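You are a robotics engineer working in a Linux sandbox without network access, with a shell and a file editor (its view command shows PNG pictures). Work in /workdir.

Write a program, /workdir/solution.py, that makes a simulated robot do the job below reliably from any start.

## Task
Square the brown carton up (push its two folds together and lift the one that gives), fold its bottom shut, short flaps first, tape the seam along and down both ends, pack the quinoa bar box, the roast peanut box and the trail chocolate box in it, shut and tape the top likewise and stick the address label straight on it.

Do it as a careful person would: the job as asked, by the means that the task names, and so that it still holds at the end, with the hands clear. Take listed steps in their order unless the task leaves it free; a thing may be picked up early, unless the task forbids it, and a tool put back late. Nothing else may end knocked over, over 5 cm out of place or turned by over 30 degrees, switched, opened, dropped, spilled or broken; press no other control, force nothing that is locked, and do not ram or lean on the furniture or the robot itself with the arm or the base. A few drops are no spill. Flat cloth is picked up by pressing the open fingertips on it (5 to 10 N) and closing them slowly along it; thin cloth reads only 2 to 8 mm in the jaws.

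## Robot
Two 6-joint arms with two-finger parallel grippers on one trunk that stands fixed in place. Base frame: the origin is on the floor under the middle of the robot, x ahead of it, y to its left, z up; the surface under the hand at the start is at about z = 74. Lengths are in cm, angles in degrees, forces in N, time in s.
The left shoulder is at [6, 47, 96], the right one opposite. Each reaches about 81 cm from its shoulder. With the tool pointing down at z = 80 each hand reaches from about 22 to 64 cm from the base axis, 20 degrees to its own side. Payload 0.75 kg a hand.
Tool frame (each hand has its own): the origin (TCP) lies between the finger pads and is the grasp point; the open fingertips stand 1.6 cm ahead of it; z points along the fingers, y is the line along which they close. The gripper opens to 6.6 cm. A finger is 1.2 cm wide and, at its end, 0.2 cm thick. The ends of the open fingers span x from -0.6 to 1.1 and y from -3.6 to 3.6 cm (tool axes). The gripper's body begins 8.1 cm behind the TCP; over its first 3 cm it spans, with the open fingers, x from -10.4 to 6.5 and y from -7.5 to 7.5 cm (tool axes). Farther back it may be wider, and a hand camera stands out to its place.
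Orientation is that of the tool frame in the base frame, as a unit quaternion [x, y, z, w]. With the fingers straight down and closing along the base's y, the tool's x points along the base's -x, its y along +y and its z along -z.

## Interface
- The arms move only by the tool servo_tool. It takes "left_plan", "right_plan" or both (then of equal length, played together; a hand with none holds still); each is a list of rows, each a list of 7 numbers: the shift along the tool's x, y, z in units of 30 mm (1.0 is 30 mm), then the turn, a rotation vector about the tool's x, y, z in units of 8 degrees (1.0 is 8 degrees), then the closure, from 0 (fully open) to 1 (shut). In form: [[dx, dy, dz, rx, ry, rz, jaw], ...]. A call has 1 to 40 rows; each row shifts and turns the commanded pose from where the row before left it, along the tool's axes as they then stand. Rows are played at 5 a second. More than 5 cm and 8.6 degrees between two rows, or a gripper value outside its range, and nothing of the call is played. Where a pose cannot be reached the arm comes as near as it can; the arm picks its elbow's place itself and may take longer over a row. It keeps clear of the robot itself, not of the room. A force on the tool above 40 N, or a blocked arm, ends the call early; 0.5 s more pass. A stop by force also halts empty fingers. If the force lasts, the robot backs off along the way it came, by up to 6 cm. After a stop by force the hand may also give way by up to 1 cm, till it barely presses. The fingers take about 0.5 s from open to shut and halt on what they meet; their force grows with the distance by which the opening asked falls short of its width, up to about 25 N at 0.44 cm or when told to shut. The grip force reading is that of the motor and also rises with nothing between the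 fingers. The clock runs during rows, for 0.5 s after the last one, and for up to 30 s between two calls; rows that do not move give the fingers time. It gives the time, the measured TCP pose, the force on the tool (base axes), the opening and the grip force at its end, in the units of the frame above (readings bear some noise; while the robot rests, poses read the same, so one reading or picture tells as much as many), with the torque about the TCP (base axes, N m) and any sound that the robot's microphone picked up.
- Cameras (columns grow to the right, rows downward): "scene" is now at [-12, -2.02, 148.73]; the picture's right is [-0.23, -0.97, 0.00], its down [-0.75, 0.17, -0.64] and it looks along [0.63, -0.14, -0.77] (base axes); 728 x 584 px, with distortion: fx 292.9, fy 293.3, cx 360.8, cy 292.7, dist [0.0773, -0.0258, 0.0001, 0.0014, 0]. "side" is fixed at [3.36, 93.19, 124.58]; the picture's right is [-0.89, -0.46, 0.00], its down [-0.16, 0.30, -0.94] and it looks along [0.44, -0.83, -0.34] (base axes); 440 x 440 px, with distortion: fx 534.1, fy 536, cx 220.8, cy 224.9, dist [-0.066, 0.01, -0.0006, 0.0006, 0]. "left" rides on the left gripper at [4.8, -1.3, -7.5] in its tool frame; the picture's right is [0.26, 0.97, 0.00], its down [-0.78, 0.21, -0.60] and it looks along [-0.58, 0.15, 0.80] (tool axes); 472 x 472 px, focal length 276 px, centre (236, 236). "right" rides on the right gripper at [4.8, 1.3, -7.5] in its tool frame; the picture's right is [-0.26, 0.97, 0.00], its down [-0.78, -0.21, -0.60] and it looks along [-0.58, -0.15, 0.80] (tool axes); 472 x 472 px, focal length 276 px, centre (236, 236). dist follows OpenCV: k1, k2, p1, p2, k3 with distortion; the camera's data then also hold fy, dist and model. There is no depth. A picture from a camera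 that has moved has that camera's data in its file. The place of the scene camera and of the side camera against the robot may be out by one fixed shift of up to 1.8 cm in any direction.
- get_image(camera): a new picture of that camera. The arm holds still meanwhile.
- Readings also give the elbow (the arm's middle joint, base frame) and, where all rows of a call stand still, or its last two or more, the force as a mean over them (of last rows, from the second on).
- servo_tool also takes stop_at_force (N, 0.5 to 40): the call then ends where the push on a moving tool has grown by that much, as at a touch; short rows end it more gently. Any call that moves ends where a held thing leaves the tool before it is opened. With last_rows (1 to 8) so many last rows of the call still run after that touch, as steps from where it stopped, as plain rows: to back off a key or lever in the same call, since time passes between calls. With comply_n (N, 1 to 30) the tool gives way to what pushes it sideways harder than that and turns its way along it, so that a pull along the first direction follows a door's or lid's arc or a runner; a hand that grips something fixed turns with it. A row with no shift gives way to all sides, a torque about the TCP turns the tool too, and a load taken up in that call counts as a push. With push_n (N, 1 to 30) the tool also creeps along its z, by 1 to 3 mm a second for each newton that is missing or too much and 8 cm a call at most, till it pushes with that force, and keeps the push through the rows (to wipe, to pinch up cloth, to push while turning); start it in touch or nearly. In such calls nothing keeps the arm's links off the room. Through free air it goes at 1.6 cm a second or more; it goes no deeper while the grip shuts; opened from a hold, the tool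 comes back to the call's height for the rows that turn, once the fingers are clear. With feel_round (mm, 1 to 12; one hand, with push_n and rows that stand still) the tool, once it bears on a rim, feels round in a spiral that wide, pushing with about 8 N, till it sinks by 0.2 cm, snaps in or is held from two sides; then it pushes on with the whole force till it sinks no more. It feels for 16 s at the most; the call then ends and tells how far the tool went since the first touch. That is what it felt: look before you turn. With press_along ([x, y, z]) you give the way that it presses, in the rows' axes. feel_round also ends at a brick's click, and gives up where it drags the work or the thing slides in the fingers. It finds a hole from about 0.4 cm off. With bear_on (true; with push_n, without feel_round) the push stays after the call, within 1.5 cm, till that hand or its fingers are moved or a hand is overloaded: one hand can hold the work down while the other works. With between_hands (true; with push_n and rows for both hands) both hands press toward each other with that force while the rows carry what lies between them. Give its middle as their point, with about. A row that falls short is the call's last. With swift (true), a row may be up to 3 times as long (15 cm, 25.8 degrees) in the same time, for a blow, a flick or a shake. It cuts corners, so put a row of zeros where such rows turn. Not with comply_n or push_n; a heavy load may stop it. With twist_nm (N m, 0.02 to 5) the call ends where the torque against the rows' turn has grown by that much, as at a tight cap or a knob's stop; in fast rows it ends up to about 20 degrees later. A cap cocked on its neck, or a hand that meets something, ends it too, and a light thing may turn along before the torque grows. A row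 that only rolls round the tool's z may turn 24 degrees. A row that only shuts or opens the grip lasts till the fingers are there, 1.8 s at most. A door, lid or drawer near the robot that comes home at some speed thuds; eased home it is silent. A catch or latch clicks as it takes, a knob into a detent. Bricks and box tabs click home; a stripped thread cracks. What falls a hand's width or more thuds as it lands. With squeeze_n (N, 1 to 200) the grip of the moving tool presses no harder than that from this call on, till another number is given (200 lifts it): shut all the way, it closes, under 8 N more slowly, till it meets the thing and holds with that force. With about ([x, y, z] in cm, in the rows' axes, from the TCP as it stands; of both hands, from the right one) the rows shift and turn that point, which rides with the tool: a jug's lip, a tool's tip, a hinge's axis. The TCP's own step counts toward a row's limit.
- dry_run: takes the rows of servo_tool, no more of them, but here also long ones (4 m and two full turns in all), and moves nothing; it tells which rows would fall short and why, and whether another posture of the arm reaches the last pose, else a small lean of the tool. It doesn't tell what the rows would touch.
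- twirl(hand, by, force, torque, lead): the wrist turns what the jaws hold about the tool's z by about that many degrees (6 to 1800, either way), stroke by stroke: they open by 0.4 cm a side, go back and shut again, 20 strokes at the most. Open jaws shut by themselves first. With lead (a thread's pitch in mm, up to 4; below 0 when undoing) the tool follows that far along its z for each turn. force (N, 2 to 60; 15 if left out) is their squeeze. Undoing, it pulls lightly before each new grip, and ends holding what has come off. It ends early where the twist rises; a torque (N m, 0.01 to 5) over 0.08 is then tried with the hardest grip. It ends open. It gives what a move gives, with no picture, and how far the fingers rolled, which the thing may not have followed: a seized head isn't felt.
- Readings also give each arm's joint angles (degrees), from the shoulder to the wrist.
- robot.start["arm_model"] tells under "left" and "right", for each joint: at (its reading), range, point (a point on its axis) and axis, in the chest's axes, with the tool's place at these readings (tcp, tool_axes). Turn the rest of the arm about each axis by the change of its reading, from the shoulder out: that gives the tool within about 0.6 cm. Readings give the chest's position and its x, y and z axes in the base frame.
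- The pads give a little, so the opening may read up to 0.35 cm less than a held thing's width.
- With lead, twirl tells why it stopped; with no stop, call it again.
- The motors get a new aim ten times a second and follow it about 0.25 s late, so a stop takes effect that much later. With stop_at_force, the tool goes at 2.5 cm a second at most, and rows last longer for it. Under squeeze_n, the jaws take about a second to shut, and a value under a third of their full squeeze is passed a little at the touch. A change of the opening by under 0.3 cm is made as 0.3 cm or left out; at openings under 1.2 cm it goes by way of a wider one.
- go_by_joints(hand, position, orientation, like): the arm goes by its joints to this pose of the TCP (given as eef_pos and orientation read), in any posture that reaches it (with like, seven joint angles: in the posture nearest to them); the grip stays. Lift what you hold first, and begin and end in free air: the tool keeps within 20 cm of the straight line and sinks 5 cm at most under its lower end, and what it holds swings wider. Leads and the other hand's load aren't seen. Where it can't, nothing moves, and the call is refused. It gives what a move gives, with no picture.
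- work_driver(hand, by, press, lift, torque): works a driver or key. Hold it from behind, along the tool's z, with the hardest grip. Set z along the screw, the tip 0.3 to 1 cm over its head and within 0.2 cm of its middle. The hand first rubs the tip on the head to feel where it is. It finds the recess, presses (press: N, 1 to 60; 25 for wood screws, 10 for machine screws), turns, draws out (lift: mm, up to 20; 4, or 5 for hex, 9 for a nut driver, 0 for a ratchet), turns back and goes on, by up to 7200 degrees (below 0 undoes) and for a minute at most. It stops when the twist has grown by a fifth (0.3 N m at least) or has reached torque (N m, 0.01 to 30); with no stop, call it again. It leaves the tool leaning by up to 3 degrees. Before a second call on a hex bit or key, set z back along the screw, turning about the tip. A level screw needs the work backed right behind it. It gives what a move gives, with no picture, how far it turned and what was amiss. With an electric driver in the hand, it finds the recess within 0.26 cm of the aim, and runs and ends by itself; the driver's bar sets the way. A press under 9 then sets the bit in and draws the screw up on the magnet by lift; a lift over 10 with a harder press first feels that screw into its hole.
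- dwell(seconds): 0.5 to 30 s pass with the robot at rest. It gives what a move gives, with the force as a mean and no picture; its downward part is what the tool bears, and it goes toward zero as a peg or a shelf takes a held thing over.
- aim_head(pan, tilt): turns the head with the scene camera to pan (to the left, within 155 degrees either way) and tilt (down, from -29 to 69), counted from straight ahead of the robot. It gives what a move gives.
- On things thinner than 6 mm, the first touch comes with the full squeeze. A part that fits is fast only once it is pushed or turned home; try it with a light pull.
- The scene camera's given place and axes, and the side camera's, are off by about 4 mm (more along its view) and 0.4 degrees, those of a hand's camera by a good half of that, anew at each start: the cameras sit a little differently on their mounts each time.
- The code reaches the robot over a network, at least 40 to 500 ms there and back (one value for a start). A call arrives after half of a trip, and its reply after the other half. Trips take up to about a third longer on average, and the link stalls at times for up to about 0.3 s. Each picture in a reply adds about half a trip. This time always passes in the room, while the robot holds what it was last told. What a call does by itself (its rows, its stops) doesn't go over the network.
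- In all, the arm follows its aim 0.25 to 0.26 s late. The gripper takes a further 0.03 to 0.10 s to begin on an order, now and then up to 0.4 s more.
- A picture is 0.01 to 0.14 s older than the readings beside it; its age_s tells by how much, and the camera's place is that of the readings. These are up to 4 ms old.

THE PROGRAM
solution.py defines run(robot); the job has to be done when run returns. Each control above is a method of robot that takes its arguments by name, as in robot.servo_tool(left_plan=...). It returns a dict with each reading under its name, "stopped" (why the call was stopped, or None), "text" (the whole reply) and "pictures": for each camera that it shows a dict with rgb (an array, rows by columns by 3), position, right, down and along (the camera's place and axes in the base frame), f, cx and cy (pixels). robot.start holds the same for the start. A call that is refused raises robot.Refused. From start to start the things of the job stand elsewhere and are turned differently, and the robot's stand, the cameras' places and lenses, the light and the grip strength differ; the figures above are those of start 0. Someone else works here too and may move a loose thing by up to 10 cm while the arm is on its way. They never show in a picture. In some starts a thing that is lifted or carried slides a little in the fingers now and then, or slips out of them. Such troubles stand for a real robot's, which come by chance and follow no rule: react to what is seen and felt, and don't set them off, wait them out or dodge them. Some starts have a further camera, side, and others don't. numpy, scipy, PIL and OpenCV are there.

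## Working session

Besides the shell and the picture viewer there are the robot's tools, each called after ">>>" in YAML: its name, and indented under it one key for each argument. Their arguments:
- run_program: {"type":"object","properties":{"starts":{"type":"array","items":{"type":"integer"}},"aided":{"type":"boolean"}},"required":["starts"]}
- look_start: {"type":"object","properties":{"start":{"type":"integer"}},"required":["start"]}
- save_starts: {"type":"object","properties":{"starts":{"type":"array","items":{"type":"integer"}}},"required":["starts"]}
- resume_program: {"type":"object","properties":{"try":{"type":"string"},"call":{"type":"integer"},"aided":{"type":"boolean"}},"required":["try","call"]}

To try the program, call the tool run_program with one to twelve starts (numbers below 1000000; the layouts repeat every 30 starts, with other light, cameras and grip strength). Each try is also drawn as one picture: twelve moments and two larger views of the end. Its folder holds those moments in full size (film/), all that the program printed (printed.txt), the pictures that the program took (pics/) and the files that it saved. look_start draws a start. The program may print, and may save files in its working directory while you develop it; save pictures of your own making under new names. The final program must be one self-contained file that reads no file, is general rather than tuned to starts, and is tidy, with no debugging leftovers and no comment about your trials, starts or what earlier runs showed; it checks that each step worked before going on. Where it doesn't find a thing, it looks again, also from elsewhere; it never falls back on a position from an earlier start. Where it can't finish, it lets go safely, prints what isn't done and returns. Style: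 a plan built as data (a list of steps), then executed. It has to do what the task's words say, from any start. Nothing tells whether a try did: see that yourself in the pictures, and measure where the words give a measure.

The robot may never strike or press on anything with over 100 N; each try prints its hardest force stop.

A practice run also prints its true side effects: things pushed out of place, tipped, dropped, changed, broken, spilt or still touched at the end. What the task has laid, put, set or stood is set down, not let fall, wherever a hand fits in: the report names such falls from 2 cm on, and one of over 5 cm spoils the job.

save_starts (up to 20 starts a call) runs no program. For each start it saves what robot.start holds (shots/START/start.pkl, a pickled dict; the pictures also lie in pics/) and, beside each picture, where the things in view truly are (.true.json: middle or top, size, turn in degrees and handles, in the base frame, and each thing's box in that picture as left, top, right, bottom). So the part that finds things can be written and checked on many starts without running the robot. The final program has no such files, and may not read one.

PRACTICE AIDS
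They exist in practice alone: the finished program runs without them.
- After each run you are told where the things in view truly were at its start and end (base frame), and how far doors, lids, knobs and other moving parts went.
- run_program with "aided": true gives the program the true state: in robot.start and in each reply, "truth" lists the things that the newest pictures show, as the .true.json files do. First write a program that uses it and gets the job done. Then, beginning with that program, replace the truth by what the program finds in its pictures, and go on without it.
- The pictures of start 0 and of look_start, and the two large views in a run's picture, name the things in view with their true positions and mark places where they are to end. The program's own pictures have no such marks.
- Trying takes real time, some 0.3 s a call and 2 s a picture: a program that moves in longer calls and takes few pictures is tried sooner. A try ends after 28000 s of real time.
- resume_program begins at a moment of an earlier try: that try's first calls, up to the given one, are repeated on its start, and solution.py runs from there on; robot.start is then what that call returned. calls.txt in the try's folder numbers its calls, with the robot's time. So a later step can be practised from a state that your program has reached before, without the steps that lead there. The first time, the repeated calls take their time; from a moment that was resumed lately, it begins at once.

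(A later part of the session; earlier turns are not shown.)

```bash
cd /workdir && cat src/60_tape.py src/37_poses.py src/20_arm.py
```

```text
class TapeRun:
    """One run of the tape gun: up the far wall, along the seam and down the near wall."""

    def __init__(self, job):
        self.job, self.body, self.arm = job, job.body, job.right
        self.trim = 0.0     # sideways correction that has proved to lay tape

    def roll(self, along, up, lean, facing=0, force=0.0):
        """The hand's pose with the roller on a spot of the seam's line and the gun leaning toward its way."""
        rim, yaw = self.job.carton.seam
        way, side = heading(yaw), heading(yaw + 90)
        normal, ahead = Z * cos(facing) + way * sin(facing), -Z * cos(lean) - way * sin(lean)
        axes = np.column_stack([ahead, np.cross(side, ahead), side]) @ self.job.gun_hold.T
        roller = rim + way * along + side * self.trim + Z * (CARD + up) + normal * ROLLER_RADIUS
        return Pose(roller - axes @ self.arm.lever, axes, 0.0, -normal * force)

    def go(self, *spots, step=0.5):
        self.body.go(self.arm, *[self.roll(*spot) for spot in spots], step=step, swing=4, free=False)

    def steer(self, *spots):
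        self.body.insist({self.arm: [self.roll(*spot) for spot in spots]}, normal=Z, step=0.5, swing=4)

    def gauge(self, least=5.5):
        """See how the gun sits in the hand and where the carton stands; tells whether the gun showed clearly."""
        job, hand, view = self.job, self.arm.pose, self.job.look()
        axes = hand.axes @ job.gun_hold
        middle, axes, clarity = fit_held_gun(view, hand.p + hand.axes @ self.arm.lever - axes @ ROLLER, axes)
        if clarity > least:
            job.gun_hold, self.arm.lever = hand.axes.T @ axes, hand.axes.T @ (middle + axes @ ROLLER - hand.p)
        job.glance(view)
        return clarity > 3

    def tries(self, rips=1):
        """Counts the tries of a stroke, the later ones a little to either side, till the tape has been heard to unroll."""
        trim, self.body.sounds = self.trim, ""
        for again, aside in enumerate((0, 0, -0.9, 0.9)):
            self.trim = trim + aside
            yield again
            if self.body.sounds.count("rip") >= rips:
                return
        self.trim = trim

    def on_wall(self, out, lean, start, stop, least):
        """Roll over an end wall with no more force than it takes, since that force pries the grip open."""
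        def spot(up, force=0.0):
            return END * out, up, lean, 90 * out, force

        self.go(spot(start))
        for force in range(least, 14, 2):
            self.go(spot(start, force))
            if "rip" in self.body.sounds:
                break
        self.go(spot(start, force + 1), spot(stop, force + 1), spot(stop), step=0.3)

    def along_top(self, *stations):
        def spot(along, up=0.0, force=0.0):
            return along, up, np.interp(along, [-10, -3, 4, 9, 11], [0, 8, 20, 36, 42]), 0, force

        for start, stop in zip(stations, stations[1:]):
            for again in self.tries():
                force, back = 14 if again else 12, max(start - 1, -10.2)
                if again:
                    self.go(spot(stop), spot(stop, 0.8))
                if again or start == stop:
                    self.steer(*[spot(back, 0.8)] * 2)
                    self.gauge()
                    self.steer(*[spot(back, 0.8)] * 2)
                    self.go(spot(back), spot(back, 0, force))
                self.steer(spot(stop + 0.5 * (again > 0 and abs(stop) < 9), 0, force))

    def far_half(self):
        lean = next((lean for lean in (-25, -12) if reach("right", [self.roll(-END - 2.5, up, lean, -90) for up in (3, -5)]) > 4), 0)
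        above = (-END - 2.5, 3, lean, -90)
        self.body.go(self.arm, *self.arm.through(inverse("right", *self.roll(*above)[:2])))
        for again in self.tries(2):
            self.go(above, step=1.0)
            if not self.gauge():
                raise Trouble("the tape gun has shifted in the hand")
            self.go(above, (-END - 2, -4.2, lean, -90), step=1.5)
            self.on_wall(-1, lean, -4.2, -0.5, 9 if again else 7)
        self.go((-END - 0.5, 1.8, lean / 2, -90))
        self.along_top(-10.2, -10.2, -7.6, -5.2, -2.8)

    def near_half(self):
        self.gauge()
        self.along_top(-2.8, -0.3, 2.3, 4.9, 7.5, 10.1)
        self.go((END - 0.5, 0, 44, 0, 4), (END + 1.2, 0, 50))
        self.steer(*[(END + 0.8, 0, 56, 90)] * 2)
        for again in self.tries(2):
            self.go((END + 0.5, -1.9, 62, 90))
            self.body.relax()
            if again:
                self.gauge(1.5)
            self.on_wall(1, 62, -1.9, -5.7, 9 if again else 7)
        self.cut()
        self.go((END + 3, -4, 36, 90), (END + 3, 6, 25, 90), (0, 8, 10), step=1.5)

    def cut(self):
        """Tip the gun till its blade meets the wall and the tape is heard to part."""
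        self.body.sounds = ""
        for force in (5, 8, 11):
            self.go((END, -4.4, 50, 90), (END + 0.4, -4, 34, 90, force), (END + 0.4, -4, 36, 90))
            if "snap" in self.body.sounds:
                break


# ---------------------------------------------------------------- hand poses on the upright carton

def flap_press(side, rim, yaw, short, astride=False):
    """How a hand folds the flap on its side: gives its pose as a function of the flap's angle.

    Astride, the upper fingertip folds, and the lower one ends on the wall, where it can brace the carton.
    """
    out = heading(yaw if short else yaw - 90) * (1 if side == "left" else -1)
    half, moment, levers = (LONG / 2, 22, [6, 4.2, 3.6]) if short else (WIDE / 2, 30, [6, 4.6, 4.6])
    pitches = [15, 32, 45, 68] if short else [22, 53, 51, 51] if astride else [22, 31, 38, 38]

    def press(skew, flip, angle, share=1.0, off=0.0, radius=None, brace=0.0):
        up, normal = Z * cos(angle) - out * sin(angle), out * cos(angle) + Z * sin(angle)
        pitch, lever = np.interp(angle, [0, 50, 90, 145], pitches), np.interp(angle, [30, 100, 135], levers)
        axes, lower = frame(heading(yaw_of(-out) + skew, pitch), x=-Z), heading(yaw_of(-out), pitch + 90)
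        if astride:
            axes = turn(lower, -skew) @ frame(heading(yaw_of(-out), pitch), y=flip * lower)
        tip = rim + out * half + up * (radius or lever) + normal * (CARD + off + 0.6 * abs(axes[:, 0] @ normal))
        push = (normal + Z * (0 if radius else 0.3 * max(cos(angle), 0))) * share * moment / lever + out * brace * moment / levers[0]
        return tip_pose(tip + astride * lower * OPEN / 2, axes, OPEN if short or astride else 0.0, -push)

    def room(style):
        stages = [(0, 0, 3), (0, 0, 0, 3), (25,), (50, 0, 2.5), (50,), (90,)] + [(145,)] * short
        return min(reach(side, [press(*style, *stage) for stage in stages]), 7) - abs(style[0]) / 15

    return partial(press, *max(product((0,) if short else range(0, 50, 5), (1, -1)), key=room))


def flap_pinch(side, rim, yaw, angle, flip, along=0.0, skew=0.0):
    """A hand pinching the edge of the long flap on one side."""
    out = heading(yaw - 90 if side == "left" else yaw + 90)
    up = Z * cos(angle) - out * sin(angle)
    return Pose(rim + out * (WIDE + CARD) / 2 + heading(yaw) * along + up * (FLAP - 2.2),
                frame(-up, x=flip * heading(yaw)) @ turn(Y, skew), 0.0)


def straddle(rim, yaw, up=0.0, force=0.0):
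    """The left hand with a fingertip on each long flap."""
    return tip_pose(rim + heading(yaw) * 4 + Z * (0.75 + up), frame(heading(yaw + 180, 55), x=-Z), OPEN, -Z * force)


def steady(rim, yaw, up=0.0, force=0.0):
    """The left hand on the left flap, out of the tape gun's way."""
    poses = [tip_pose(rim + heading(yaw - 90) * 5.8 + heading(yaw) + Z * (0.8 + up), frame(heading(yaw + 90 + skew, 45), x=-Z), 0.0, -Z * force)
             for skew in (45, 35, 25, 15, 0)]
    return poses[max([0] + [k for k, pose in enumerate(poses) if reach("left", [shifted(pose, Z * (4 - up))]) > 6])]


def label_grip(label, skew, up=0.0, gap=0.0):
    """The left hand pinching a label's near edge, lifted along the arc of peeling."""
    tip = label.middle + label.axes @ vec(1.2 - LABEL[0] / 2 + min(up, 6.5) ** 2 / 21, 1.5 * sin(skew), 0.3 + up)
    return tip_pose(tip, label.axes @ turn(Y, 17 + min(up, 4) * 2.5) @ frame(heading(-skew), y=-Z), gap)

# A waypoint: tool centre, tool axes, opening (None keeps each as it is) and the force to bear with.
Pose = namedtuple("Pose", "p axes gap push", defaults=(None, None, None, np.zeros(3)))


def tip_pose(tip, axes, gap=None, push=np.zeros(3)):
    return Pose(tip - axes[:, 2] * TIP, axes, gap, push)


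class Arm:
    """One arm in true coordinates; zero errors, friction and sag are allowed for in what it is told."""

    def __init__(self, side, reading):
        self.side = side
        self.zero = np.zeros(6)         # true minus read joint angles
        self.mount = np.zeros(6)        # shift and turn of the hand camera on its mount
        self.drift = np.zeros(6)        # direction in which each joint last moved
        self.lever = Z * TIP            # where a push acts, in the tool's axes
        self.read(reading)
        self.gap = OPEN if self.opening > OPEN - 0.4 else 0.0
        self.settle()

    def read(self, reading):
        self.q = np.delete(reading[self.side + "_joint angles"], 2)
        self.opening = reading[self.side + "_opening"]
        self.force = np.array(reading[self.side + "_force"])

    @property
    def pose(self):
        return Pose(*forward(self.side, self.q + self.zero), self.gap)

    @property
    def tip(self):
        return self.pose.p + self.pose.axes[:, 2] * TIP

    @property
    def lag(self):
        """How far the point where the tool bears is held back from its goal."""
        return self.goal.p - self.pose.p + (self.goal.axes - self.pose.axes) @ self.lever

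    def aim_for(self, q):
        return forward(self.side, q + FRICTION * self.drift - sag(q))

    def settle(self):
        """Take the present pose as the goal; true while nothing but a carried load acts on the tool."""
        self.goal, self.aim, self.strain = self.pose, self.aim_for(self.q), np.zeros(6)

    def joints_for(self, pose):
        """Joint angles of a pose, wound up so far that the soft joints bear its push."""
        q = inverse(self.side, pose.p, pose.axes)
        spindles, places = linkage(q)[2:]
        point, push = MIRROR[self.side] @ (pose.p + pose.axes @ self.lever), MIRROR[self.side] @ pose.push
        return q + self.strain + GIVE * (np.cross(point - places, push) * spindles).sum(1)

    def stiffen(self, normal=None):
        """Wind the joints up by what they lag, against a force that was not foreseen; not along a given normal."""
        q = inverse(self.side, *self.goal[:2])
        if normal is None:
            self.strain = np.clip(self.strain + 0.8 * (q - self.q - self.zero) * (STRAIN > 0), -STRAIN, STRAIN)
        else:
            short = inverse(self.side, self.goal.p + self.lag - normal * (self.lag @ normal), self.goal.axes) - q
            self.strain = np.clip(self.strain + 0.7 * short, -STRAIN[0], STRAIN[0])

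    def row(self, pose):
        q = self.joints_for(pose)
        self.drift = np.clip(self.drift + (q - self.joints_for(self.goal)) / 0.15, -1, 1)
        (p0, axes0), (p1, axes1) = self.aim, self.aim_for(q - self.zero)
        self.goal, self.aim, self.gap = pose, (p1, axes1), pose.gap
        return [*map(float, axes0.T @ (p1 - p0) / 3), *map(float, turn_of(axes0.T @ axes1) / 8), 1 - pose.gap / OPEN]

    def through(self, *stops):
        """Waypoints that take the joints evenly from one set of angles to the next."""
        stops = [inverse(self.side, *self.pose[:2]), *stops]
        return [Pose(*forward(self.side, q)) for a, b in zip(stops, stops[1:])
                for q in np.linspace(a, b, int(abs(b - a).max() / 6) + 2)[1:]]

    def leg(self, start, end):
        """Waypoints between two poses: on a straight line if the joints can follow it, else joint by joint."""
        q0, q1 = inverse(self.side, *start[:2]), inverse(self.side, *end[:2])
        count = int(max(abs(q1 - q0).max() / 12, np.linalg.norm(end.p - start.p) / 6)) + 2
        shares, spin = np.linspace(0, 1, count + 1), turn_of(start.axes.T @ end.axes)
        curved = [Pose(*forward(self.side, q0 + (q1 - q0) * t), end.gap) for t in shares]
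        straight = [Pose(start.p + (end.p - start.p) * t, start.axes @ turn(spin, t) if np.linalg.norm(spin) < 20 else pose.axes, end.gap)
                    for t, pose in zip(shares, curved)]
        joints = np.array([inverse(self.side, *pose[:2]) for pose in straight])
        fits = reach(self.side, straight) > min(reach(self.side, [start, end]) - 1, 0) and abs(np.diff(joints, axis=0)).max() < 30
        return (straight if fits else curved)[1:-1] + [end]


class Body:
    """Moves one or both arms through waypoints."""

    def __init__(self, robot):
        self.robot, self.sounds = robot, ""
        self.left, self.right = self.arms = Arm("left", robot.start), Arm("right", robot.start)

    def move(self, paths, step=3.0, swing=6.0, free=True, **options):
        """Play {arm: waypoints} in step with each other.  Give free=False for a move that begins in contact."""
        for arm in paths:
            if free:
                arm.settle()
        tracks = {arm: [arm.goal] for arm in paths}
        for k in range(max(map(len, paths.values()))):
            legs = {}
            for arm, path in paths.items():
                a, b = tracks[arm][-1], path[min(k, len(path) - 1)]
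                b = Pose(*(old if new is None else new for old, new in zip(a, b)))
                legs[arm] = a, b, turn_of(a.axes.T @ b.axes)
            count = int(max(max(np.linalg.norm(b.p - a.p) / step, np.linalg.norm(w) / swing,
                                np.linalg.norm(b.push - a.push) / 3) for a, b, w in legs.values()) + 0.95) or 1
            for arm, (a, b, w) in legs.items():
                tracks[arm] += [Pose(a.p + (b.p - a.p) * t, a.axes @ turn(w, t), b.gap, a.push + (b.push - a.push) * t)
                                for t in np.arange(1, count + 1) / count]
        for arm, track in tracks.items():
            if reach(arm.side, track) < min(reach(arm.side, [arm.pose, arm.goal]) - 1, -2.5):
                raise Trouble(f"the {arm.side} arm cannot reach that far")
        for k in range(1, len(next(iter(tracks.values()))), 40):
            plans = {arm.side + "_plan": [arm.row(pose) for pose in track[k:k + 40]] for arm, track in tracks.items()}
            reply = self.note(self.robot.servo_tool(**plans, **options))
            if reply["stopped"]:
                for arm in paths:
                    arm.settle()
                raise Trouble("the move was stopped: " + reply["stopped"])

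    def insist(self, paths, normal=None, **options):
        """Play waypoints one by one, each time making up for the lag so far."""
        for stage in zip(*paths.values()):
            self.move({arm: [pose] for arm, pose in zip(paths, stage)}, free=False, **options)
            for arm in paths:
                arm.stiffen(normal)

    def relax(self):
        for arm in self.arms:
            arm.strain = np.zeros(6)

    def go(self, arm, *path, **options):
        self.move({arm: path}, **options)

    def fly(self, goals):
        """Take {arm: pose} through free air."""
        self.move({arm: arm.leg(arm.pose, pose) for arm, pose in goals.items()})

    def wait(self, seconds):
        self.note(self.robot.dwell(seconds=seconds))

    def note(self, reply):
        for arm in self.arms:
            arm.read(reply)
        self.sounds += str(reply.get("heard") or "")
        return reply
```

```bash
cd /workdir && cat src/35_room.py src/dev_pre.py src/dev_post.py; cat tmp/mk.py; cat exp/diag.py exp/part.py
```

```text
# ---------------------------------------------------------------- things and clearance

SQUARE = np.array([[-1, -1], [1, -1], [1, 1], [-1, 1]])


class Block(namedtuple("Block", "middle yaw size")):
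    """An upright cuboid."""

    @property
    def axes(self):
        return turn(Z, self.yaw)

    def corners(self):
        signs = np.array([[x, y, z] for z in (-1, 1) for x, y in SQUARE])
        return self.middle + signs * self.size / 2 @ self.axes.T

    def panels(self):
        return self.corners()[[[4, 5, 6, 7], [0, 1, 5, 4], [1, 2, 6, 5], [2, 3, 7, 6], [3, 0, 4, 7]], :]

    def distance(self, points):
        out = abs((points - self.middle) @ self.axes) - self.size / 2
        return np.linalg.norm(out.clip(0), axis=-1) + out.max(-1).clip(None, 0)


TABLETOP = Block(vec(60, 0, TABLE - 5), 0, vec(200, 300, 10))
TRUNK = Block(vec(8.3, 0, 78.5), 0, vec(20, 120, 10))


def hand_points(pose):
    """Points on the skin of a hand: fingers, rail, both cameras and the wrist."""
    points = [(0.2 + x * (0.6 + 0.2 * d), y * (pose.gap / 2 + 0.3 + 0.2 * d), TIP - d)
              for d in np.arange(0, 9.8, 0.8) for x in (-1, 0, 1) for y in (-1, 1)]
    for xs, ys, zs in (((-2, 2), np.linspace(-7.5, 7.5, 9), (-8.1, -11.1)), ((3.5, 6.5), (-3, 0, 3), (-7.2, -10)),
                       ((-6.5, -8.5, -10.4), (-2.2, 0, 2.2), (-8.1, -13)), ((-3, 3), (-3, 3), (-14, -17, -20, -23))):
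        points += [(x, y, z) for x in xs for y in ys for z in zs]
    return pose.p + np.array(points) @ pose.axes.T


def clearance(poses, blocks):
    points = np.vstack([hand_points(pose) for pose in poses])
    return min(block.distance(points).min() for block in blocks)


def reach(side, poses):
    return min(margin(side, *pose[:2]) for pose in poses)


def shifted(pose, by, gap=None):
    return Pose(pose.p + by, pose.axes, pose.gap if gap is None else gap)


def backed(pose, by, gap=None):
    return shifted(pose, -by * pose.axes[:, 2], gap)


def disc(centre, radius):
    return np.array([centre + radius * heading(angle) for angle in range(0, 360, 15)])


RED, GREEN, BLUE = (358, 17, 0.22), (105, 42, 0.15), (218, 22, 0.35)
BOXES = {"roast peanut box": (vec(7.5, 5.2, 4.0), RED), "quinoa bar box": (vec(9.0, 4.8, 3.8), GREEN),
         "trail chocolate box": (vec(10.0, 4.5, 3.0), BLUE)}
LABEL, FEEDER = vec(11.4, 7.6, 0), vec(11.8, 12, 7.5)

# The tape gun in its own axes: from the handle toward the roller, across, and along the roller.
GUN, GUN_GRIP, ROLLER, ROLLER_RADIUS = vec(30.7, 12.5, 5.8), vec(-4.3, -1.8, -1), vec(14.15, -5.05, 0), 1.2
HANDLE = Block(vec(-8.9, -1.75, 0), 0, vec(12.9, 2.2, 3)).corners()
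HUB = disc(vec(3.45, 0.87, 2.5), 3.6)
ROLL = np.r_[disc(vec(3.45, 0.87, 2.4), 5.5), disc(vec(3.45, 0.87, -2.4), 5.5)]
BAND = np.array([(u, v, w) for u, v in ((10.3, -0.6), (13.2, -6), (14.2, -6.3), (15.3, -5.3)) for w in (-2.4, 2.4)])


def feeder_of(label):
    return Block(label.middle + label.axes @ vec(2.8, 0, -FEEDER[2] / 2), label.yaw, FEEDER)


LONG, WIDE, DEEP, FLAP, CARD = 22.0, 15.0, 10.0, 7.5, 0.35


class Carton(namedtuple("Carton", "middle axes wall flaps", defaults=(90, np.zeros(8)))):
    """The carton: its axes run along the seam, across the seam and toward the bottom.

    wall is the angle between its walls, 90 when square.  flaps are the angles by which the flaps are folded in:
    two long and two short ones at the bottom, then the same at the top.
    """

    @property
    def lying(self):
        return abs(self.axes[2, 1]) > 0.7

    @property
    def upper(self):
        """Which of the flaps are uppermost."""
        return np.repeat([self.axes[2, 2] > 0.7, self.axes[2, 2] < -0.7], 4)

    @property
    def seam(self):
        """The middle of the upper rim and the direction of the seam."""
        return self.middle + Z * DEEP / 2, wrap(yaw_of(self.axes[:, 0]) - 130, 180) + 130

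    def block(self):
        yaw = yaw_of(self.axes[:, int(abs(self.axes[2, 0]) > 0.7)])
        corners = self.panels().reshape(-1, 3) @ turn(Z, yaw)
        return Block(turn(Z, yaw) @ (corners.min(0) + corners.max(0)) / 2, yaw, np.ptp(corners, axis=0))

    def holds(self, pose):
        return Pose(self.middle + self.axes @ pose.p, self.axes @ pose.axes, pose.gap, self.axes @ pose.push)

    def panels(self):
        """The corners of the outer faces of its walls and flaps."""
        long, short = X * LONG / 2, heading(self.wall) * WIDE / 2
        halves, middles = np.array([long, -long, short, -short] * 2), np.array([-short, short, long, -long] * 2)
        out, up = unit(np.cross(halves, Z)), np.repeat([Z, -Z], 4, 0)
        angles = np.reshape(self.flaps, (8, 1))
        along, normals = up * cos(angles) - out * sin(angles), out * cos(angles) + up * sin(angles)
        centres = np.r_[middles[:4] + out[:4] * CARD, middles + up * DEEP / 2 + along * FLAP / 2 + normals * CARD]
        spans = np.stack([np.r_[halves[:4] + 0.2 * unit(halves[:4]), halves - 0.1 * unit(halves)],
                          np.r_[up[:4] * DEEP / 2, along * FLAP / 2]], 1)
        return self.middle + (centres[:, None] + SQUARE @ spans) @ self.axes.T

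    def resting(self, place, lift=0.0):
        """The carton moved onto the table at a place."""
        lowest = self._replace(middle=np.zeros(3)).panels()[..., 2].min()
        return self._replace(middle=at_height(place, TABLE + lift - lowest))

    def way_to(self, place, axes):
        """Stations from here to another place and turn, clear of the table."""
        spin = turn_of(axes @ self.axes.T)
        way = [self._replace(axes=turn(spin, t) @ self.axes).resting(self.middle + (place - self.middle) * t, 1.5)
               for t in np.linspace(0, 1, 9)]
        return [self, *way, way[-1].resting(place)]

# ---------------------------------------------------------------- DEV
import sys, pickle, base64, traceback, zlib
np.set_printoptions(precision=1, suppress=True, linewidth=170)
class Proxy:
    def __init__(s, r, n=0):
        s.r, s.n, s.start, s.Refused, s.T, s.log, s.views, s.snaps, s.fresh, s.step = r, n, r.start, r.Refused, {}, [], [], {}, {}, ''
        s.note(r.start)
    def note(s, r):
        s.fresh = {t['name'].replace('brown carton ', ''): t for t in r.get('truth', [])}; s.T.update(s.fresh)
    def __getattr__(s, k):
        def f(**kw):
            s.n += 1; r = getattr(s.r, k)(**kw); s.note(r)
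            if k != 'get_image':
                s.log.append(dict(n=s.n, k=k, aim={a.side: a.aim for a in s.arms}, goal={a.side: tuple(a.goal) for a in s.arms}, r={a: b for a, b in r.items() if a not in ('pictures', 'truth')}))
                x = [l for l in r.get('text', '').split('\n') if l and not l.startswith(('left', 'right', 'chest', 'head', 'time', 'stop', 'truth'))]
                x = [l for l in x if not l.startswith('heard')]
                if x: print('   #%d' % s.n, ' '.join(x)[:200])
            return r
        return f
    def save(s): pickle.dump(dict(log=s.log, views=s.views, snaps=s.snaps), open('log.pkl', 'wb'))

_look = Job.look
def look(s, arm=None, tag=''):
    v = _look(s, arm); r = s.robot; name = '%03d%s%s.png' % (r.n, 's' if arm is None else arm.side[0], tag)
    cv2.imwrite(name, v.rgb[:, :, ::-1])
    r.views.append(dict(name=name, step=r.step, origin=v.origin, axes=v.axes, matrix=v.matrix, dist=v.dist, truth=r.fresh, side=arm and arm.side, lever=s.right.lever,
                        q={a.side: a.q + a.zero for a in s.body.arms}, gap={a.side: a.opening for a in s.body.arms}, world=plain(s.__dict__)))
    return v
Job.look = look
def plain(d):
    f = lambda v: (type(v).__name__, *map(f, v)) if hasattr(v, '_fields') else {k: f(x) for k, x in v.items()} if isinstance(v, dict) else [f(x) for x in v] if isinstance(v, list) else v.copy() if isinstance(v, np.ndarray) else v
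    return {k: f(v) for k, v in d.items() if k not in ('robot', 'body', 'left', 'right', 'put_back')}
def unplain(d):
    f = lambda v: globals()[v[0]](*map(f, v[1:])) if isinstance(v, tuple) and v and isinstance(v[0], str) and v[0][0].isupper() else {k: f(x) for k, x in v.items()} if isinstance(v, dict) else [f(x) for x in v] if isinstance(v, list) else v
    return {k: f(v) for k, v in d.items()}
def snap(s, name):
    r = s.robot; r.snaps[name] = dict(n=r.n, job=plain(s.__dict__), arms=[plain(a.__dict__) for a in s.body.arms], T=dict(r.T), reading=r.log[-1]['r'] if r.log else SNAP and SNAP['reading'])
NOTES = open('notes.txt', 'w')
def say(*a): print('#%d' % JOB.robot.n, *a, file=NOTES, flush=True)
def arms(s): return ' '.join('%s lag%s F%s' % (a.side[0].upper(), a.lag, a.force.round()) for a in s.body.arms)
def truth(s):
    F = s.robot.fresh; c = F.get('brown carton')
    return '' if not c else ' '.join(map(str, ['T', c['centre'], c['yaw'], c['tilt'], *['%s%s=%.0f' % (k[0], k.split()[1][0], v['now']) for k, v in F.items() if 'now' in v and abs(v['now']) > 2.5 and k != 'back wall']]))
def hook(cls, name, after=None, before=None):
    old = globals()[name] if cls is None else getattr(cls, name)
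    def new(*a, **k):
        if before: before(*a, **k)
        r = old(*a, **k)
        if after: after(r, *a)
        return r
    new.__name__ = name
    globals().__setitem__(name, new) if cls is None else setattr(cls, name, new)
def roller(job):
    rim, yaw = job.carton.seam; a = job.right; P = a.pose; o = 'roller %s' % ((P.p + P.axes @ a.lever - rim - Z * CARD) @ turn(Z, yaw)); g = job.robot.fresh.get('red tape gun')
    if g:
        m = vec(*g['centre']); d = m - g['handles'][0]; w = unit(np.cross(d, -P.axes[:, 1])); u = turn(w, -10.55) @ unit(d)
        o += ' true %s' % ((m + 14.15 * u - 5.05 * np.cross(w, u) - rim - Z * CARD) @ turn(Z, yaw))
    return o
HEARD = [0]
def rolled(_, run, *spots):
    if PICS > 1: JOB.look(None, 'roll')
    S = [e['r'].get('heard') for e in JOB.robot.log]; say('  ', tuple(round(float(x), 1) for x in spots[-1]), run.trim or '', roller(JOB), run.arm.force.round(), run.arm.opening, ' '.join(x for x in S[HEARD[0]:] if x)); HEARD[0] = len(S)
PICS = 0
hook(None, 'fit_carton', lambda r, *a: say('carton', r[0].middle, 'yaw %.0f wall %.0f q %.2f' % (r[0].block().yaw, r[0].wall, r[1]), r[0].flaps[r[0].upper].round(), truth(JOB)))
hook(None, 'fit_held_gun', lambda r, v, m, A: say('   gauge', (r[0] + r[1] @ ROLLER - m - A @ ROLLER) @ A, 'q %.0f' % r[2]))
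hook(None, 'taped', lambda r, *a: say('taped', r.astype(int)))
hook(None, 'solve_errors', lambda r, *a: say('cal', r[1:]))
hook(TapeRun, 'go', rolled); hook(TapeRun, 'steer', rolled)
hook(Body, 'wait', None, lambda *a: (PICS and JOB.look(None, 'hold'), say('  hold', arms(JOB), truth(JOB))))
_init = Trouble.__init__
def tinit(s, m): _init(s, m); say('TROUBLE', m, [(f.name, f.line[:60]) for f in traceback.extract_stack()[-5:-2]], arms(JOB)); print('#%d' % JOB.robot.n, JOB.robot.step, 'TROUBLE', m[:150]); 'FAKE' in globals() or JOB.look(None, 'trouble')
Trouble.__init__ = tinit
def steps(job, first=0, last=99):
    for k, (what, actions) in list(enumerate(plan()))[first:last + 1]:
        snap(job, str(k)); job.robot.step = '%d %s' % (k, actions[-1][0].__name__); say('--', k, what)
        t = carry_out(job, actions)
        if t is not None: print('GAVE UP', what, t); return False
    return True
def run(robot):
    global JOB
    if SNAP: robot.start = {**SNAP['reading'], **robot.start}
    r = Proxy(robot, SNAP['n'] if SNAP else 0); JOB = job = Job(r); r.arms = job.body.arms
    if SNAP:
        job.__dict__.update(unplain(SNAP['job'])); r.T = {**SNAP['T'], **r.T}
        for a, d in zip(job.body.arms, SNAP['arms']): a.__dict__.update(unplain(d))
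    try:
        dev(job)
    except Exception:
        tb = traceback.extract_tb(sys.exc_info()[2]); print('>> #%d' % r.n, repr(sys.exc_info()[1]), [(f.name, f.lineno) for f in tb[3:]], tb[-1].line[:150])
    snap(job, 'end'); r.save(); print('end at call', r.n, r.step)
# mk.py exp [run snapshot]: development build -> solution.py, then the kinematic check
import sys,pickle,glob,base64,zlib,subprocess
src=''.join(open(f).read() for f in sorted(glob.glob('src/[0-8]*.py')))+open('src/dev_pre.py').read()
if len(sys.argv)>3:
    S=pickle.load(open(f'runs/{sys.argv[2]}/log.pkl','rb'))['snaps'][sys.argv[3]]; print('resume',sys.argv[2],'call',S['n'])
    src+=f'SNAP=pickle.loads(zlib.decompress(base64.b64decode({base64.b64encode(zlib.compress(pickle.dumps(S)))!r})))\n'
    src+=f'FROM={sys.argv[-1]!r}\n'
else: src+='SNAP=None\n'
open('solution.py','w').write(src+open('src/dev_post.py').read()+open(f'exp/{sys.argv[1]}.py').read())
PICS = 1
def dev(job):
    steps(job, int(FROM) if SNAP else 0)
PICS = 2
def dev(job):
    a, b = FROM.split('-'); steps(job, int(a), int(b))
```

```bash
cd /workdir && cut -c1-230 runs/076_start1/notes.txt | sed -n 1,140p
```

```text
#0 -- 0 line up the cameras with the arms
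#27 cal (3197, 3589)
#28 -- 1 find the things
#31 carton [ 50.  -39.   74.5] yaw -96 wall 1 q 0.51 [] T [50.9, -31.5, 74.2] -96.0 0
#35 -- 2 move the roast peanut box out of the way
#47 -- 3 move the quinoa bar box out of the way
#65 -- 4 move the trail chocolate box out of the way
#84 -- 5 square the carton up
#85 carton [ 50.  -39.   74.5] yaw -96 wall 1 q 0.51 [] T [50.9, -31.5, 74.2] -96.0 0
#94 carton [ 38.3 -38.7  74.6] yaw -96 wall 2 q 0.26 [] T [40.9, -15.9, 74.2] -95.0 0
#94 carton [ 39.7 -23.2  74.6] yaw -95 wall 2 q 0.52 [] T [40.9, -15.9, 74.2] -95.0 0
#95 carton [ 39.7 -23.2  74.6] yaw -95 wall 2 q 0.51 [] T [40.9, -15.9, 74.2] -95.0 0
#100   hold L lag[ 0.3  0.2 -0. ] F[-0.  4.  8.] R lag[-0.2 -0.2 -0.3] F[-0. -4. -1.] T [40.7, -16.0, 74.2] -95.0 0 lw=58
#105 carton [ 39.6 -22.4  77.4] yaw -96 wall 24 q 0.51 [] T [40.8, -16.0, 74.2] -95.0 0
#109   hold L lag[-0.2  0.3 -0.2] F[-2.  7.  3.] R lag[0.1 0.5 0. ] F[-2. -6. 18.] T [40.5, -16.0, 74.2] -95.0 0 lw=84 rw=84
#113   hold L lag[ 0.2 -0.1  0.6] F[ 3. -1. -2.] R lag[ 0.2 -0.  -0. ] F[-4. -3.  6.] T [40.6, -16.1, 74.2] -95.0 0 rw=135 lw=135
#117 carton [ 39.8 -15.3  81.8] yaw -94 wall 89 q 0.52 [] T [40.4, -16.3, 74.2] -95.0 0 rw=92
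#117 -- 6 stand it bottom up
#118 carton [ 39.8 -15.3  81.8] yaw -94 wall 89 q 0.51 [] T [40.4, -16.3, 74.2] -95.0 0 rw=92
#126 carton [41.5 -9.  86.5] yaw -90 wall 92 q 0.48 [8. 0. 2. 8.] T [34.3, -9.6, 86.6] -90.0 90
#126 -- 7 fold the bottom's right short flap
#127 carton [41.5 -9.  86.5] yaw -91 wall 92 q 0.48 [8. 0. 2. 8.] T [34.3, -9.6, 86.6] -90.0 90
#128 carton [41.5 -9.  86.5] yaw -90 wall 92 q 0.49 [8. 0. 2. 8.] T [34.3, -9.6, 86.6] -90.0 90
#141 TROUBLE the move was stopped: stopped in row 1 (right hand): the force on the tool passed its limit at 41 N (the readings are from after the stop); the commanded pose is now the measured one [('fold_upright', 'self.break_crea
#148 carton [43.6 -6.7 86.5] yaw -82 wall 83 q 0.58 [ 6. -2. 33.  2.] T [36.4, -7.4, 86.6] -81.0 90
#156 carton [39.1  0.3 86.5] yaw -5 wall 80 q 0.51 [ 3. 41. 26. -2.] T [37.8, -7.7, 86.6] -6.0 90
#157 carton [39.1  0.3 86.5] yaw -5 wall 80 q 0.51 [ 3. 41. 26. -2.] T [37.8, -7.7, 86.6] -6.0 90
#162   hold L lag[0.5 0.4 0. ] F[ 2. -7. -1.] R lag[ 0.1 -0.4 -0.1] F[ 4.  6. -0.] T [37.5, -7.5, 86.7] -6.0 90 fb=-22 bb=-22 rb=23 lw=83 rw=83
#168 carton [39.2  0.2 86.5] yaw -5 wall 80 q 0.46 [ -6. -10.  26.  -2.] T [38.0, -7.7, 86.6] -5.0 90 bb=-10
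#169 carton [39.2  0.1 86.5] yaw -6 wall 80 q 0.46 [ -6. -10.  26.  -2.] T [38.0, -7.7, 86.6] -5.0 90 bb=-10
#177 carton [40.8 -9.4 86.5] yaw -90 wall 82 q 0.54 [ -4. -10.  26.   2.] T [33.3, -8.8, 86.6] -89.0 90
#178 carton [40.7 -9.4 86.5] yaw -90 wall 82 q 0.54 [ -4. -10.  26.   3.] T [33.3, -8.8, 86.6] -89.0 90
#192   hold L lag[-0.1 -0.   0.1] F[-2.  1.  0.] R lag[-0.   0.2 -0. ] F[-2.  0.  4.] T [33.6, -9.7, 86.8] -90.0 90 rb=108 lw=88 bb=-10 fb=-10
#196 carton [41.  -9.4 86.5] yaw -90 wall 87 q 0.56 [ -9. -10.  68.   2.] T [33.7, -9.4, 86.6] -90.0 90
#196 -- 8 fold the bottom's left short flap
#197 carton [41.  -9.4 86.5] yaw -90 wall 87 q 0.58 [ -8. -10.  68.   2.] T [33.7, -9.4, 86.6] -90.0 90
#198 carton [41.  -9.4 86.5] yaw -90 wall 87 q 0.57 [ -9. -10.  68.   2.] T [33.7, -9.4, 86.6] -90.0 90
#212   hold L lag[-0.   0.1 -0.1] F[-4.  2.  6.] R lag[0.  0.1 0.1] F[ 1.  0. -3.] T [30.6, -8.3, 86.7] -94.0 90 lb=107 lw=87 rb=65 bb=-10 fb=-10
#216 carton [34.8 -6.7 86.5] yaw -109 wall 88 q 0.52 [-13. -11.  66.  70.] T [28.2, -4.2, 86.3] -108.0 87 lw=88
#216 -- 9 press the bottom's short flaps down
#217 carton [34.7 -6.7 86.5] yaw -110 wall 89 q 0.54 [-12. -11.  64.  70.] T [28.2, -4.2, 86.3] -108.0 87 lw=88
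#225 carton [41.3 -8.5 86.5] yaw -88 wall 87 q 0.65 [ -7. -12.  66.  69.] T [34.1, -8.6, 86.6] -89.0 90
#226 carton [41.4 -8.5 86.5] yaw -88 wall 87 q 0.67 [ -8. -11.  67.  70.] T [34.1, -8.6, 86.6] -89.0 90
#237   hold L lag[-0.   0.1 -0.1] F[-3. -1.  2.] R lag[-0.1  0.1 -0.2] F[-2.  2.  4.] T [34.1, -8.8, 86.6] -88.0 90 lb=144 rb=144 lw=88 fb=-9 bb=-10
#241 carton [41.4 -8.4 86.5] yaw -88 wall 89 q 0.64 [ -8. -12.  92.  95.] T [34.1, -8.8, 86.6] -88.0 90
#241 -- 10 turn the carton for taping the bottom
#242 carton [41.4 -8.4 86.5] yaw -88 wall 89 q 0.64 [ -8. -12.  93.  94.] T [34.1, -8.8, 86.6] -88.0 90
#250 carton [ 40.9 -12.   86.5] yaw -44 wall 87 q 0.66 [ -8. -10.  94.  24.] T [35.7, -17.7, 86.6] -44.0 90
#250 -- 11 fold the bottom's long flaps
#251 carton [ 40.9 -12.   86.5] yaw -44 wall 87 q 0.66 [ -7. -10.  94.  24.] T [35.7, -17.7, 86.6] -44.0 90
#274   hold L lag[ 0.   0.2 -0.4] F[-3.  2. 13.] R lag[0.1 0.  0.1] F[-1.  1.  3.] T [35.5, -17.7, 86.6] -43.0 90 bb=90 fb=90 lb=90 rb=90 ft=10 lw=88
#278 carton [ 40.9 -11.6  86.5] yaw -42 wall 88 q 0.57 [ 52.  54.  92. -18.] T [35.9, -17.5, 86.6] -43.0 90
#278 -- 12 tape the bottom
#279 carton [ 41.  -11.6  86.5] yaw -42 wall 88 q 0.59 [ 52.  55.  92. -32.] T [35.9, -17.5, 86.6] -43.0 90
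#280 carton [ 41.  -11.6  86.5] yaw -42 wall 88 q 0.59 [ 52.  54.  92. -32.] T [35.9, -17.5, 86.6] -43.0 90
#283 carton [ 40.8 -11.8  86.5] yaw -42 wall 88 q 0.48 [90. 90. 90. 90.] T [35.8, -17.5, 86.6] -43.0 90 lb=90 bb=90 fb=90 lw=88 rb=90
#292    (-13.8, 3.0, -25.0, -90.0)  roller [-16.   -0.4   3.6] true [-16.8   3.1   4.3] [-8. -1. -7.] 2.17 
#293    gauge [-0.1  0.5  3.4] q 10
#293 carton [ 40.8 -11.8  86.5] yaw -42 wall 88 q 0.49 [90. 90. 90. 90.] T [35.8, -17.5, 86.6] -43.0 90 lb=90 bb=90 fb=90 lw=88 rb=90
#294    (-13.3, -4.2, -25.0, -90.0)  roller [-15.8  -0.2  -3.6] true [-16.   -0.1  -2.9] [-0. -0. -3.] 2.17 
#295    (-11.3, -4.2, -25.0, -90.0, 0.0)  roller [-13.6  -0.4  -4.3] true [-13.9  -0.3  -3.4] [ 7.  0. -4.] 2.17 
#296    (-11.3, -4.2, -25.0, -90.0, 7.0)  roller [-12.6  -0.5  -4.3] true [-13.   -0.4  -3.4] [ 7. -3. -4.] 2.17 rip
#297    (-11.3, -0.5, -25.0, -90.0, 0.0)  roller [-13.7  -0.3  -0.3] true [-14.1  -0.4   0.5] [ 1.  0. -6.] 2.2 rip
#298    (-11.8, 1.8, -12.5, -90.0)  roller [-14.   -0.1   1.7] true [-14.2   0.1   2.4] [ 6.  1. -4.] 2.17 
#300    (-10.2, 0.8, 0.0, 0.0, 0.0)  roller [-10.6  -0.2   2.2] true [-10.8  -0.    2.8] [ 6.  2. -2.] 2.17 
#301    gauge [-0.1 -0.3 -0.1] q 11
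#301 carton [ 40.8 -11.8  86.5] yaw -42 wall 88 q 0.43 [90. 90. 90. 90.] T [35.8, -17.5, 86.6] -43.0 90 lb=90 bb=90 fb=90 lw=88 rb=90
#303    (-10.2, 0.8, 0.0, 0.0, 0.0)  roller [-10.2  -0.    2.2] true [-10.5   0.3   2.7] [ 6.  2. -2.] 2.17 
#304    (-10.2, 0.0, 0.0, 0.0, 12.0)  roller [-10.3   0.3   0.7] true [-10.5   0.4   1.2] [1. 0. 7.] 2.17 
#305    (-10.2, 0.0, 0.0, 0.0, 12.0)  roller [-10.3   0.3   0.7] true [-10.5   0.4   1.2] [ 0. -0.  7.] 2.17 
#306    (-10.2, 0.8, 0.0, 0.0, 0.0)  roller [-10.   -0.2   2.2] true [-10.5  -0.    2.7] [ 1.  0. -7.] 2.17 
#308    (-10.2, 0.8, 0.0, 0.0, 0.0)  roller [-10.1  -0.3   2.4] true [-10.5   0.1   2.9] [ 3.  2. -6.] 2.17 
#309    gauge [ 0.2 -0.2 -0.1] q 10
#309 carton [ 40.8 -11.8  86.5] yaw -42 wall 88 q 0.41 [90. 90. 90. 90.] T [35.8, -17.5, 86.6] -43.0 90 lb=90 bb=90 fb=90 lw=88 rb=90
#311    (-10.2, 0.8, 0.0, 0.0, 0.0)  roller [-10.2   0.1   2. ] true [-10.7   0.4   2.7] [ 1. -0. -7.] 2.17 
#312    (-10.2, 0.0, 0.0, 0.0, 14.0)  roller [-10.3   0.4   0.4] true [-10.5   0.7   1.3] [ 1. -0. 10.] 2.17 
#313    (-10.2, 0.0, 0.0, 0.0, 14.0)  roller [-10.3   0.4   0.4] true [-10.5   0.7   1.3] [ 1. -1.  8.] 2.17 
#314    (-10.2, 0.8, 0.0, 0.0, 0.0) -0.9 roller [-10.2  -1.1   2.5] true [-10.6  -0.5   3.3] [-3. -2. -7.] 2.17 
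#316    (-10.2, 0.8, 0.0, 0.0, 0.0) -0.9 roller [-10.2  -1.1   2.5] true [-10.6  -0.5   3.3] [-2. -2. -5.] 2.17 
#317    gauge [ 0.3 -0.3  0.1] q 10
#317 carton [ 40.8 -11.8  86.5] yaw -42 wall 88 q 0.39 [90. 90. 90. 90.] T [35.8, -17.5, 86.6] -43.0 90 lb=90 bb=90 fb=90 lw=88 rb=90
#319    (-10.2, 0.8, 0.0, 0.0, 0.0) -0.9 roller [-10.1  -1.    2.2] true [-10.8  -1.    3.2] [ 2.  2. -4.] 2.17 
#320    (-10.2, 0.0, 0.0, 0.0, 14.0) -0.9 roller [-10.4  -0.1   0.2] true [-10.9   0.1   1.2] [ 2. -0. 10.] 2.17 
#321    (-10.2, 0.0, 0.0, 0.0, 14.0) -0.9 roller [-10.4  -0.1   0.2] true [-11.   -0.    1.2] [ 2.  0. 10.] 2.17 
#322    (-10.2, 0.8, 0.0, 0.0, 0.0) 0.9 roller [-10.2   0.5   2.2] true [-11.    0.8   3.3] [ 1. -0. -7.] 2.17 
#324    (-10.2, 0.8, 0.0, 0.0, 0.0) 0.9 roller [-10.3   0.5   2.5] true [-11.    0.8   3.5] [ 3.  2. -4.] 2.17 
#325    gauge [ 0.3 -0.3 -0.5] q 10
#325 carton [ 40.7 -11.8  86.5] yaw -42 wall 88 q 0.42 [90. 90. 90. 90.] T [35.8, -17.5, 86.6] -43.0 90 lb=90 bb=90 fb=90 lw=88 rb=90
#327    (-10.2, 0.8, 0.0, 0.0, 0.0) 0.9 roller [-10.2   1.    2.3] true [-11.    1.7   3.6] [-3. -2. -5.] 2.17 
#328    (-10.2, 0.0, 0.0, 0.0, 14.0) 0.9 roller [-11.    2.1  -0.6] true [-12.    2.9   0.9] [ 1. -1.  1.] 2.17 
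#329    (-10.2, 0.0, 0.0, 0.0, 14.0) 0.9 roller [-11.    2.1  -0.6] true [-12.    2.9   0.9] [-0. -1.  2.] 2.17 
#330    (-7.6, 0.0, 2.7, 0.0, 12.0)  roller [-7.3 -0.1 -0.1] true [-8.1  0.8  1.3] [5. 2. 2.] 2.17 rip
#331    (-5.2, 0.0, 5.5, 0.0, 12.0)  roller [-4.9 -0.  -0.2] true [-6.   0.8  1.3] [4. 3. 0.] 2.17 
#332    (-5.2, 0.8, 5.5, 0.0, 0.0)  roller [-5.  -0.8  2.2] true [-5.7  0.2  3.7] [ 2.  1. -7.] 2.17 
#334    (-8.6, 0.8, 1.6, 0.0, 0.0)  roller [-8.7 -0.7  2.5] true [-9.6  0.3  3.9] [ 2.  2. -3.] 2.17 
#335    gauge [ 0.5 -0.8  1.1] q 9
#335 carton [ 40.8 -11.8  86.5] yaw -42 wall 88 q 0.41 [90. 90. 90. 90.] T [35.8, -17.5, 86.6] -43.0 90 lb=90 bb=90 fb=90 lw=88 rb=90
#337    (-8.6, 0.8, 1.6, 0.0, 0.0)  roller [-8.4  0.3  2.3] true [-10.1   0.2   4.2] [ 1.  2. -5.] 2.17 
#338    (-8.6, 0.0, 1.6, 0.0, 14.0)  roller [-8.8  1.1 -0.7] true [-10.4   0.9   1.3] [ 1. -0.  2.] 2.17 rip
#339    (-4.7, 0.0, 6.1, 0.0, 14.0)  roller [-5.   1.1 -0.8] true [-6.5  1.   1.2] [ 5.  4. -1.] 2.17 
#340    (-2.8, 0.0, 8.3, 0.0, 12.0)  roller [-2.8  0.3 -0.4] true [-4.2  0.2  1.6] [ 1.  1. -3.] 2.17 rip
#342    gauge [-0.7  1.4 -0.6] q 8
#342 carton [ 40.8 -11.9  86.5] yaw -42 wall 88 q 0.47 [90. 90. 90. 90.] T [35.8, -17.7, 86.6] -43.0 90 bb=90 lb=90 fb=90 rb=90 lw=88
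#343    (-0.3, 0.0, 12.6, 0.0, 12.0)  roller [-1.  -0.4  0.1] true [-0.9  0.1  1.2] [-1. -3.  3.] 2.17 snap, rip
#344    (2.3, 0.0, 17.1, 0.0, 12.0)  roller [ 2.8 -0.4  0.1] true [3.  0.1 1.2] [-1. -3. -2.] 2.17 rip, rip
#345    (4.9, 0.0, 22.9, 0.0, 12.0)  roller [ 5.3 -0.3  0.1] true [5.4 0.2 1.2] [-1. -4. -1.] 2.17 rip
#346    (7.5, 0.0, 31.2, 0.0, 12.0)  roller [ 7.5 -0.3  0.1] true [7.7 0.3 1.2] [-0. -4. -1.] 2.17 rip, rip
#347    (10.1, 0.0, 39.3, 0.0, 12.0)  roller [10.2 -0.3  0.2] true [10.4  0.4  1.2] [ 0. -4. -0.] 2.17 rip
#348    (12.5, 0.0, 50.0)  roller [12.7 -0.9  1.6] true [13.1 -0.3  2.4] [ 0. -5. -5.] 2.17 
#350    (12.2, 0.0, 56.0, 90.0)  roller [13.9 -0.9  0.5] true [14.5 -0.3  1.2] [-0.  2. -5.] 2.17 
#351    (11.8, -1.9, 62.0, 90.0)  roller [13.5 -1.  -0.9] true [14.1 -0.5 -0.2] [ 1. -3. -3.] 2.17 
#352    (11.3, -1.9, 62.0, 90.0, 0.0)  roller [11.6 -1.1 -1.2] true [12.2 -0.7 -0.6] [-0. -6. -4.] 2.17 
#353    (11.3, -1.9, 62.0, 90.0, 7.0)  roller [11.5 -1.  -1.4] true [12.3 -0.5 -1. ] [-4.  2. -3.] 2.17 rip
#354    (11.3, -5.7, 62.0, 90.0, 0.0)  roller [11.7 -1.1 -5.8] true [12.5 -0.6 -5.5] [ 1. -2. -4.] 2.2 rip, rip
#355    (11.8, -4.0, 36.0, 90.0)  roller [12.1 -1.  -4. ] true [12.6 -0.6 -3.1] [-1. -5. -4.] 2.2 snap
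#356    (0.0, 8.0, 10.0)  roller [-0.7 -0.7  9.4] true [-0.6 -0.1 10.5] [ 1.  1. -6.] 2.2 
#366 carton [ 40.9 -11.8  86.5] yaw -42 wall 88 q 0.50 [90. 90. 90. 90.] T [35.9, -17.6, 86.6] -43.0 90
#367 taped [1 1 1 0 0 1 1 1 1 1 1 1 1]
#369 taped [1 1]
#370 TROUBLE the tape has gaps [('dev', 'steps(job, int(FROM) if SNAP else 0)'), ('steps', 't = carry_out(job, actions)'), ('carry_out', 'action(job, *arguments)')] L lag[ 0.2 -0.  -0.4] F[3. 0. 0.] R lag[ 0.  -0.2 -0.1] F[-0.  0.
#377 carton [ 40.8 -11.8  86.5] yaw -42 wall 88 q 0.50 [90. 90. 90. 90.] T [35.9, -17.6, 86.6] -43.0 90
#378 carton [ 40.9 -11.8  86.5] yaw -42 wall 88 q 0.49 [90. 90. 90. 90.] T [35.9, -17.6, 86.6] -43.0 90
#381 carton [ 40.9 -12.2  86.5] yaw -42 wall 87 q 0.46 [90. 90. 90. 90.] T [35.9, -17.9, 86.6] -43.0 90 lb=90 fb=90 bb=90 lw=88 rb=90 rw=88 ft=3
#390    (-13.8, 3.0, -25.0, -90.0)  roller [-16.2  -0.5   3.8] true [-17.    3.1   4.2] [-5. -0. -7.] 2.17 
#391    gauge [-0.   0.5  3.5] q 10
#391 carton [ 40.9 -12.2  86.5] yaw -42 wall 87 q 0.47 [90. 90. 90. 90.] T [35.9, -17.9, 86.6] -43.0 90 lb=90 fb=90 bb=90 lw=88 rb=90 ft=3
#392    (-13.3, -4.2, -25.0, -90.0)  roller [-15.9  -0.5  -3.5] true [-15.9  -0.3  -2.7] [ 0. -0. -3.] 2.17 
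#393    (-11.3, -4.2, -25.0, -90.0, 0.0)  roller [-13.8  -0.5  -4.1] true [-13.9  -0.4  -3.2] [ 7.  0. -3.] 2.17 
#394    (-11.3, -4.2, -25.0, -90.0, 7.0)  roller [-12.7  -0.8  -3.9] true [-12.9  -0.6  -3.2] [ 7. -2. -3.] 2.17 rip
#395    (-11.3, -0.5, -25.0, -90.0, 0.0)  roller [-13.9  -0.5  -0.1] true [-14.2  -0.3   0.6] [ 2. -0. -5.] 2.17 rip
#396    (-11.8, 1.8, -12.5, -90.0)  roller [-14.1  -0.5   2.2] true [-14.4  -0.4   2.7] [ 6.  1. -3.] 2.17 
#398    (-10.2, 0.8, 0.0, 0.0, 0.0)  roller [-10.5  -0.1   2.4] true [-10.6   0.    2.9] [ 6.  3. -3.] 2.17 
#399    gauge [-0.  -0.2  0. ] q 11
#399 carton [ 40.9 -12.2  86.5] yaw -42 wall 87 q 0.44 [90. 90. 90. 90.] T [35.9, -17.9, 86.6] -43.0 90 lb=90 fb=90 bb=90 lw=88 rb=90 ft=3
#401    (-10.2, 0.8, 0.0, 0.0, 0.0)  roller [-10.2  -0.1   2.3] true [-10.3   0.1   2.9] [ 6.  2. -4.] 2.17 
#402    (-10.2, 0.0, 0.0, 0.0, 12.0)  roller [-10.1   0.5   0.7] true [-10.3   0.5   1.2] [0. 0. 7.] 2.17 
#403    (-10.2, 0.0, 0.0, 0.0, 12.0)  roller [-10.1   0.5   0.7] true [-10.3   0.5   1.2] [ 1. -0.  7.] 2.17 
#404    (-10.2, 0.8, 0.0, 0.0, 0.0)  roller [-10.2  -0.3   2.7] true [-10.3  -0.2   3.3] [ 0.  0. -6.] 2.17 
#406    (-10.2, 0.8, 0.0, 0.0, 0.0)  roller [-10.2  -0.3   2.9] true [-10.2  -0.3   3.4] [ 4.  2. -5.] 2.17 
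#407    gauge [ 0.6 -0.8  0. ] q 9
```

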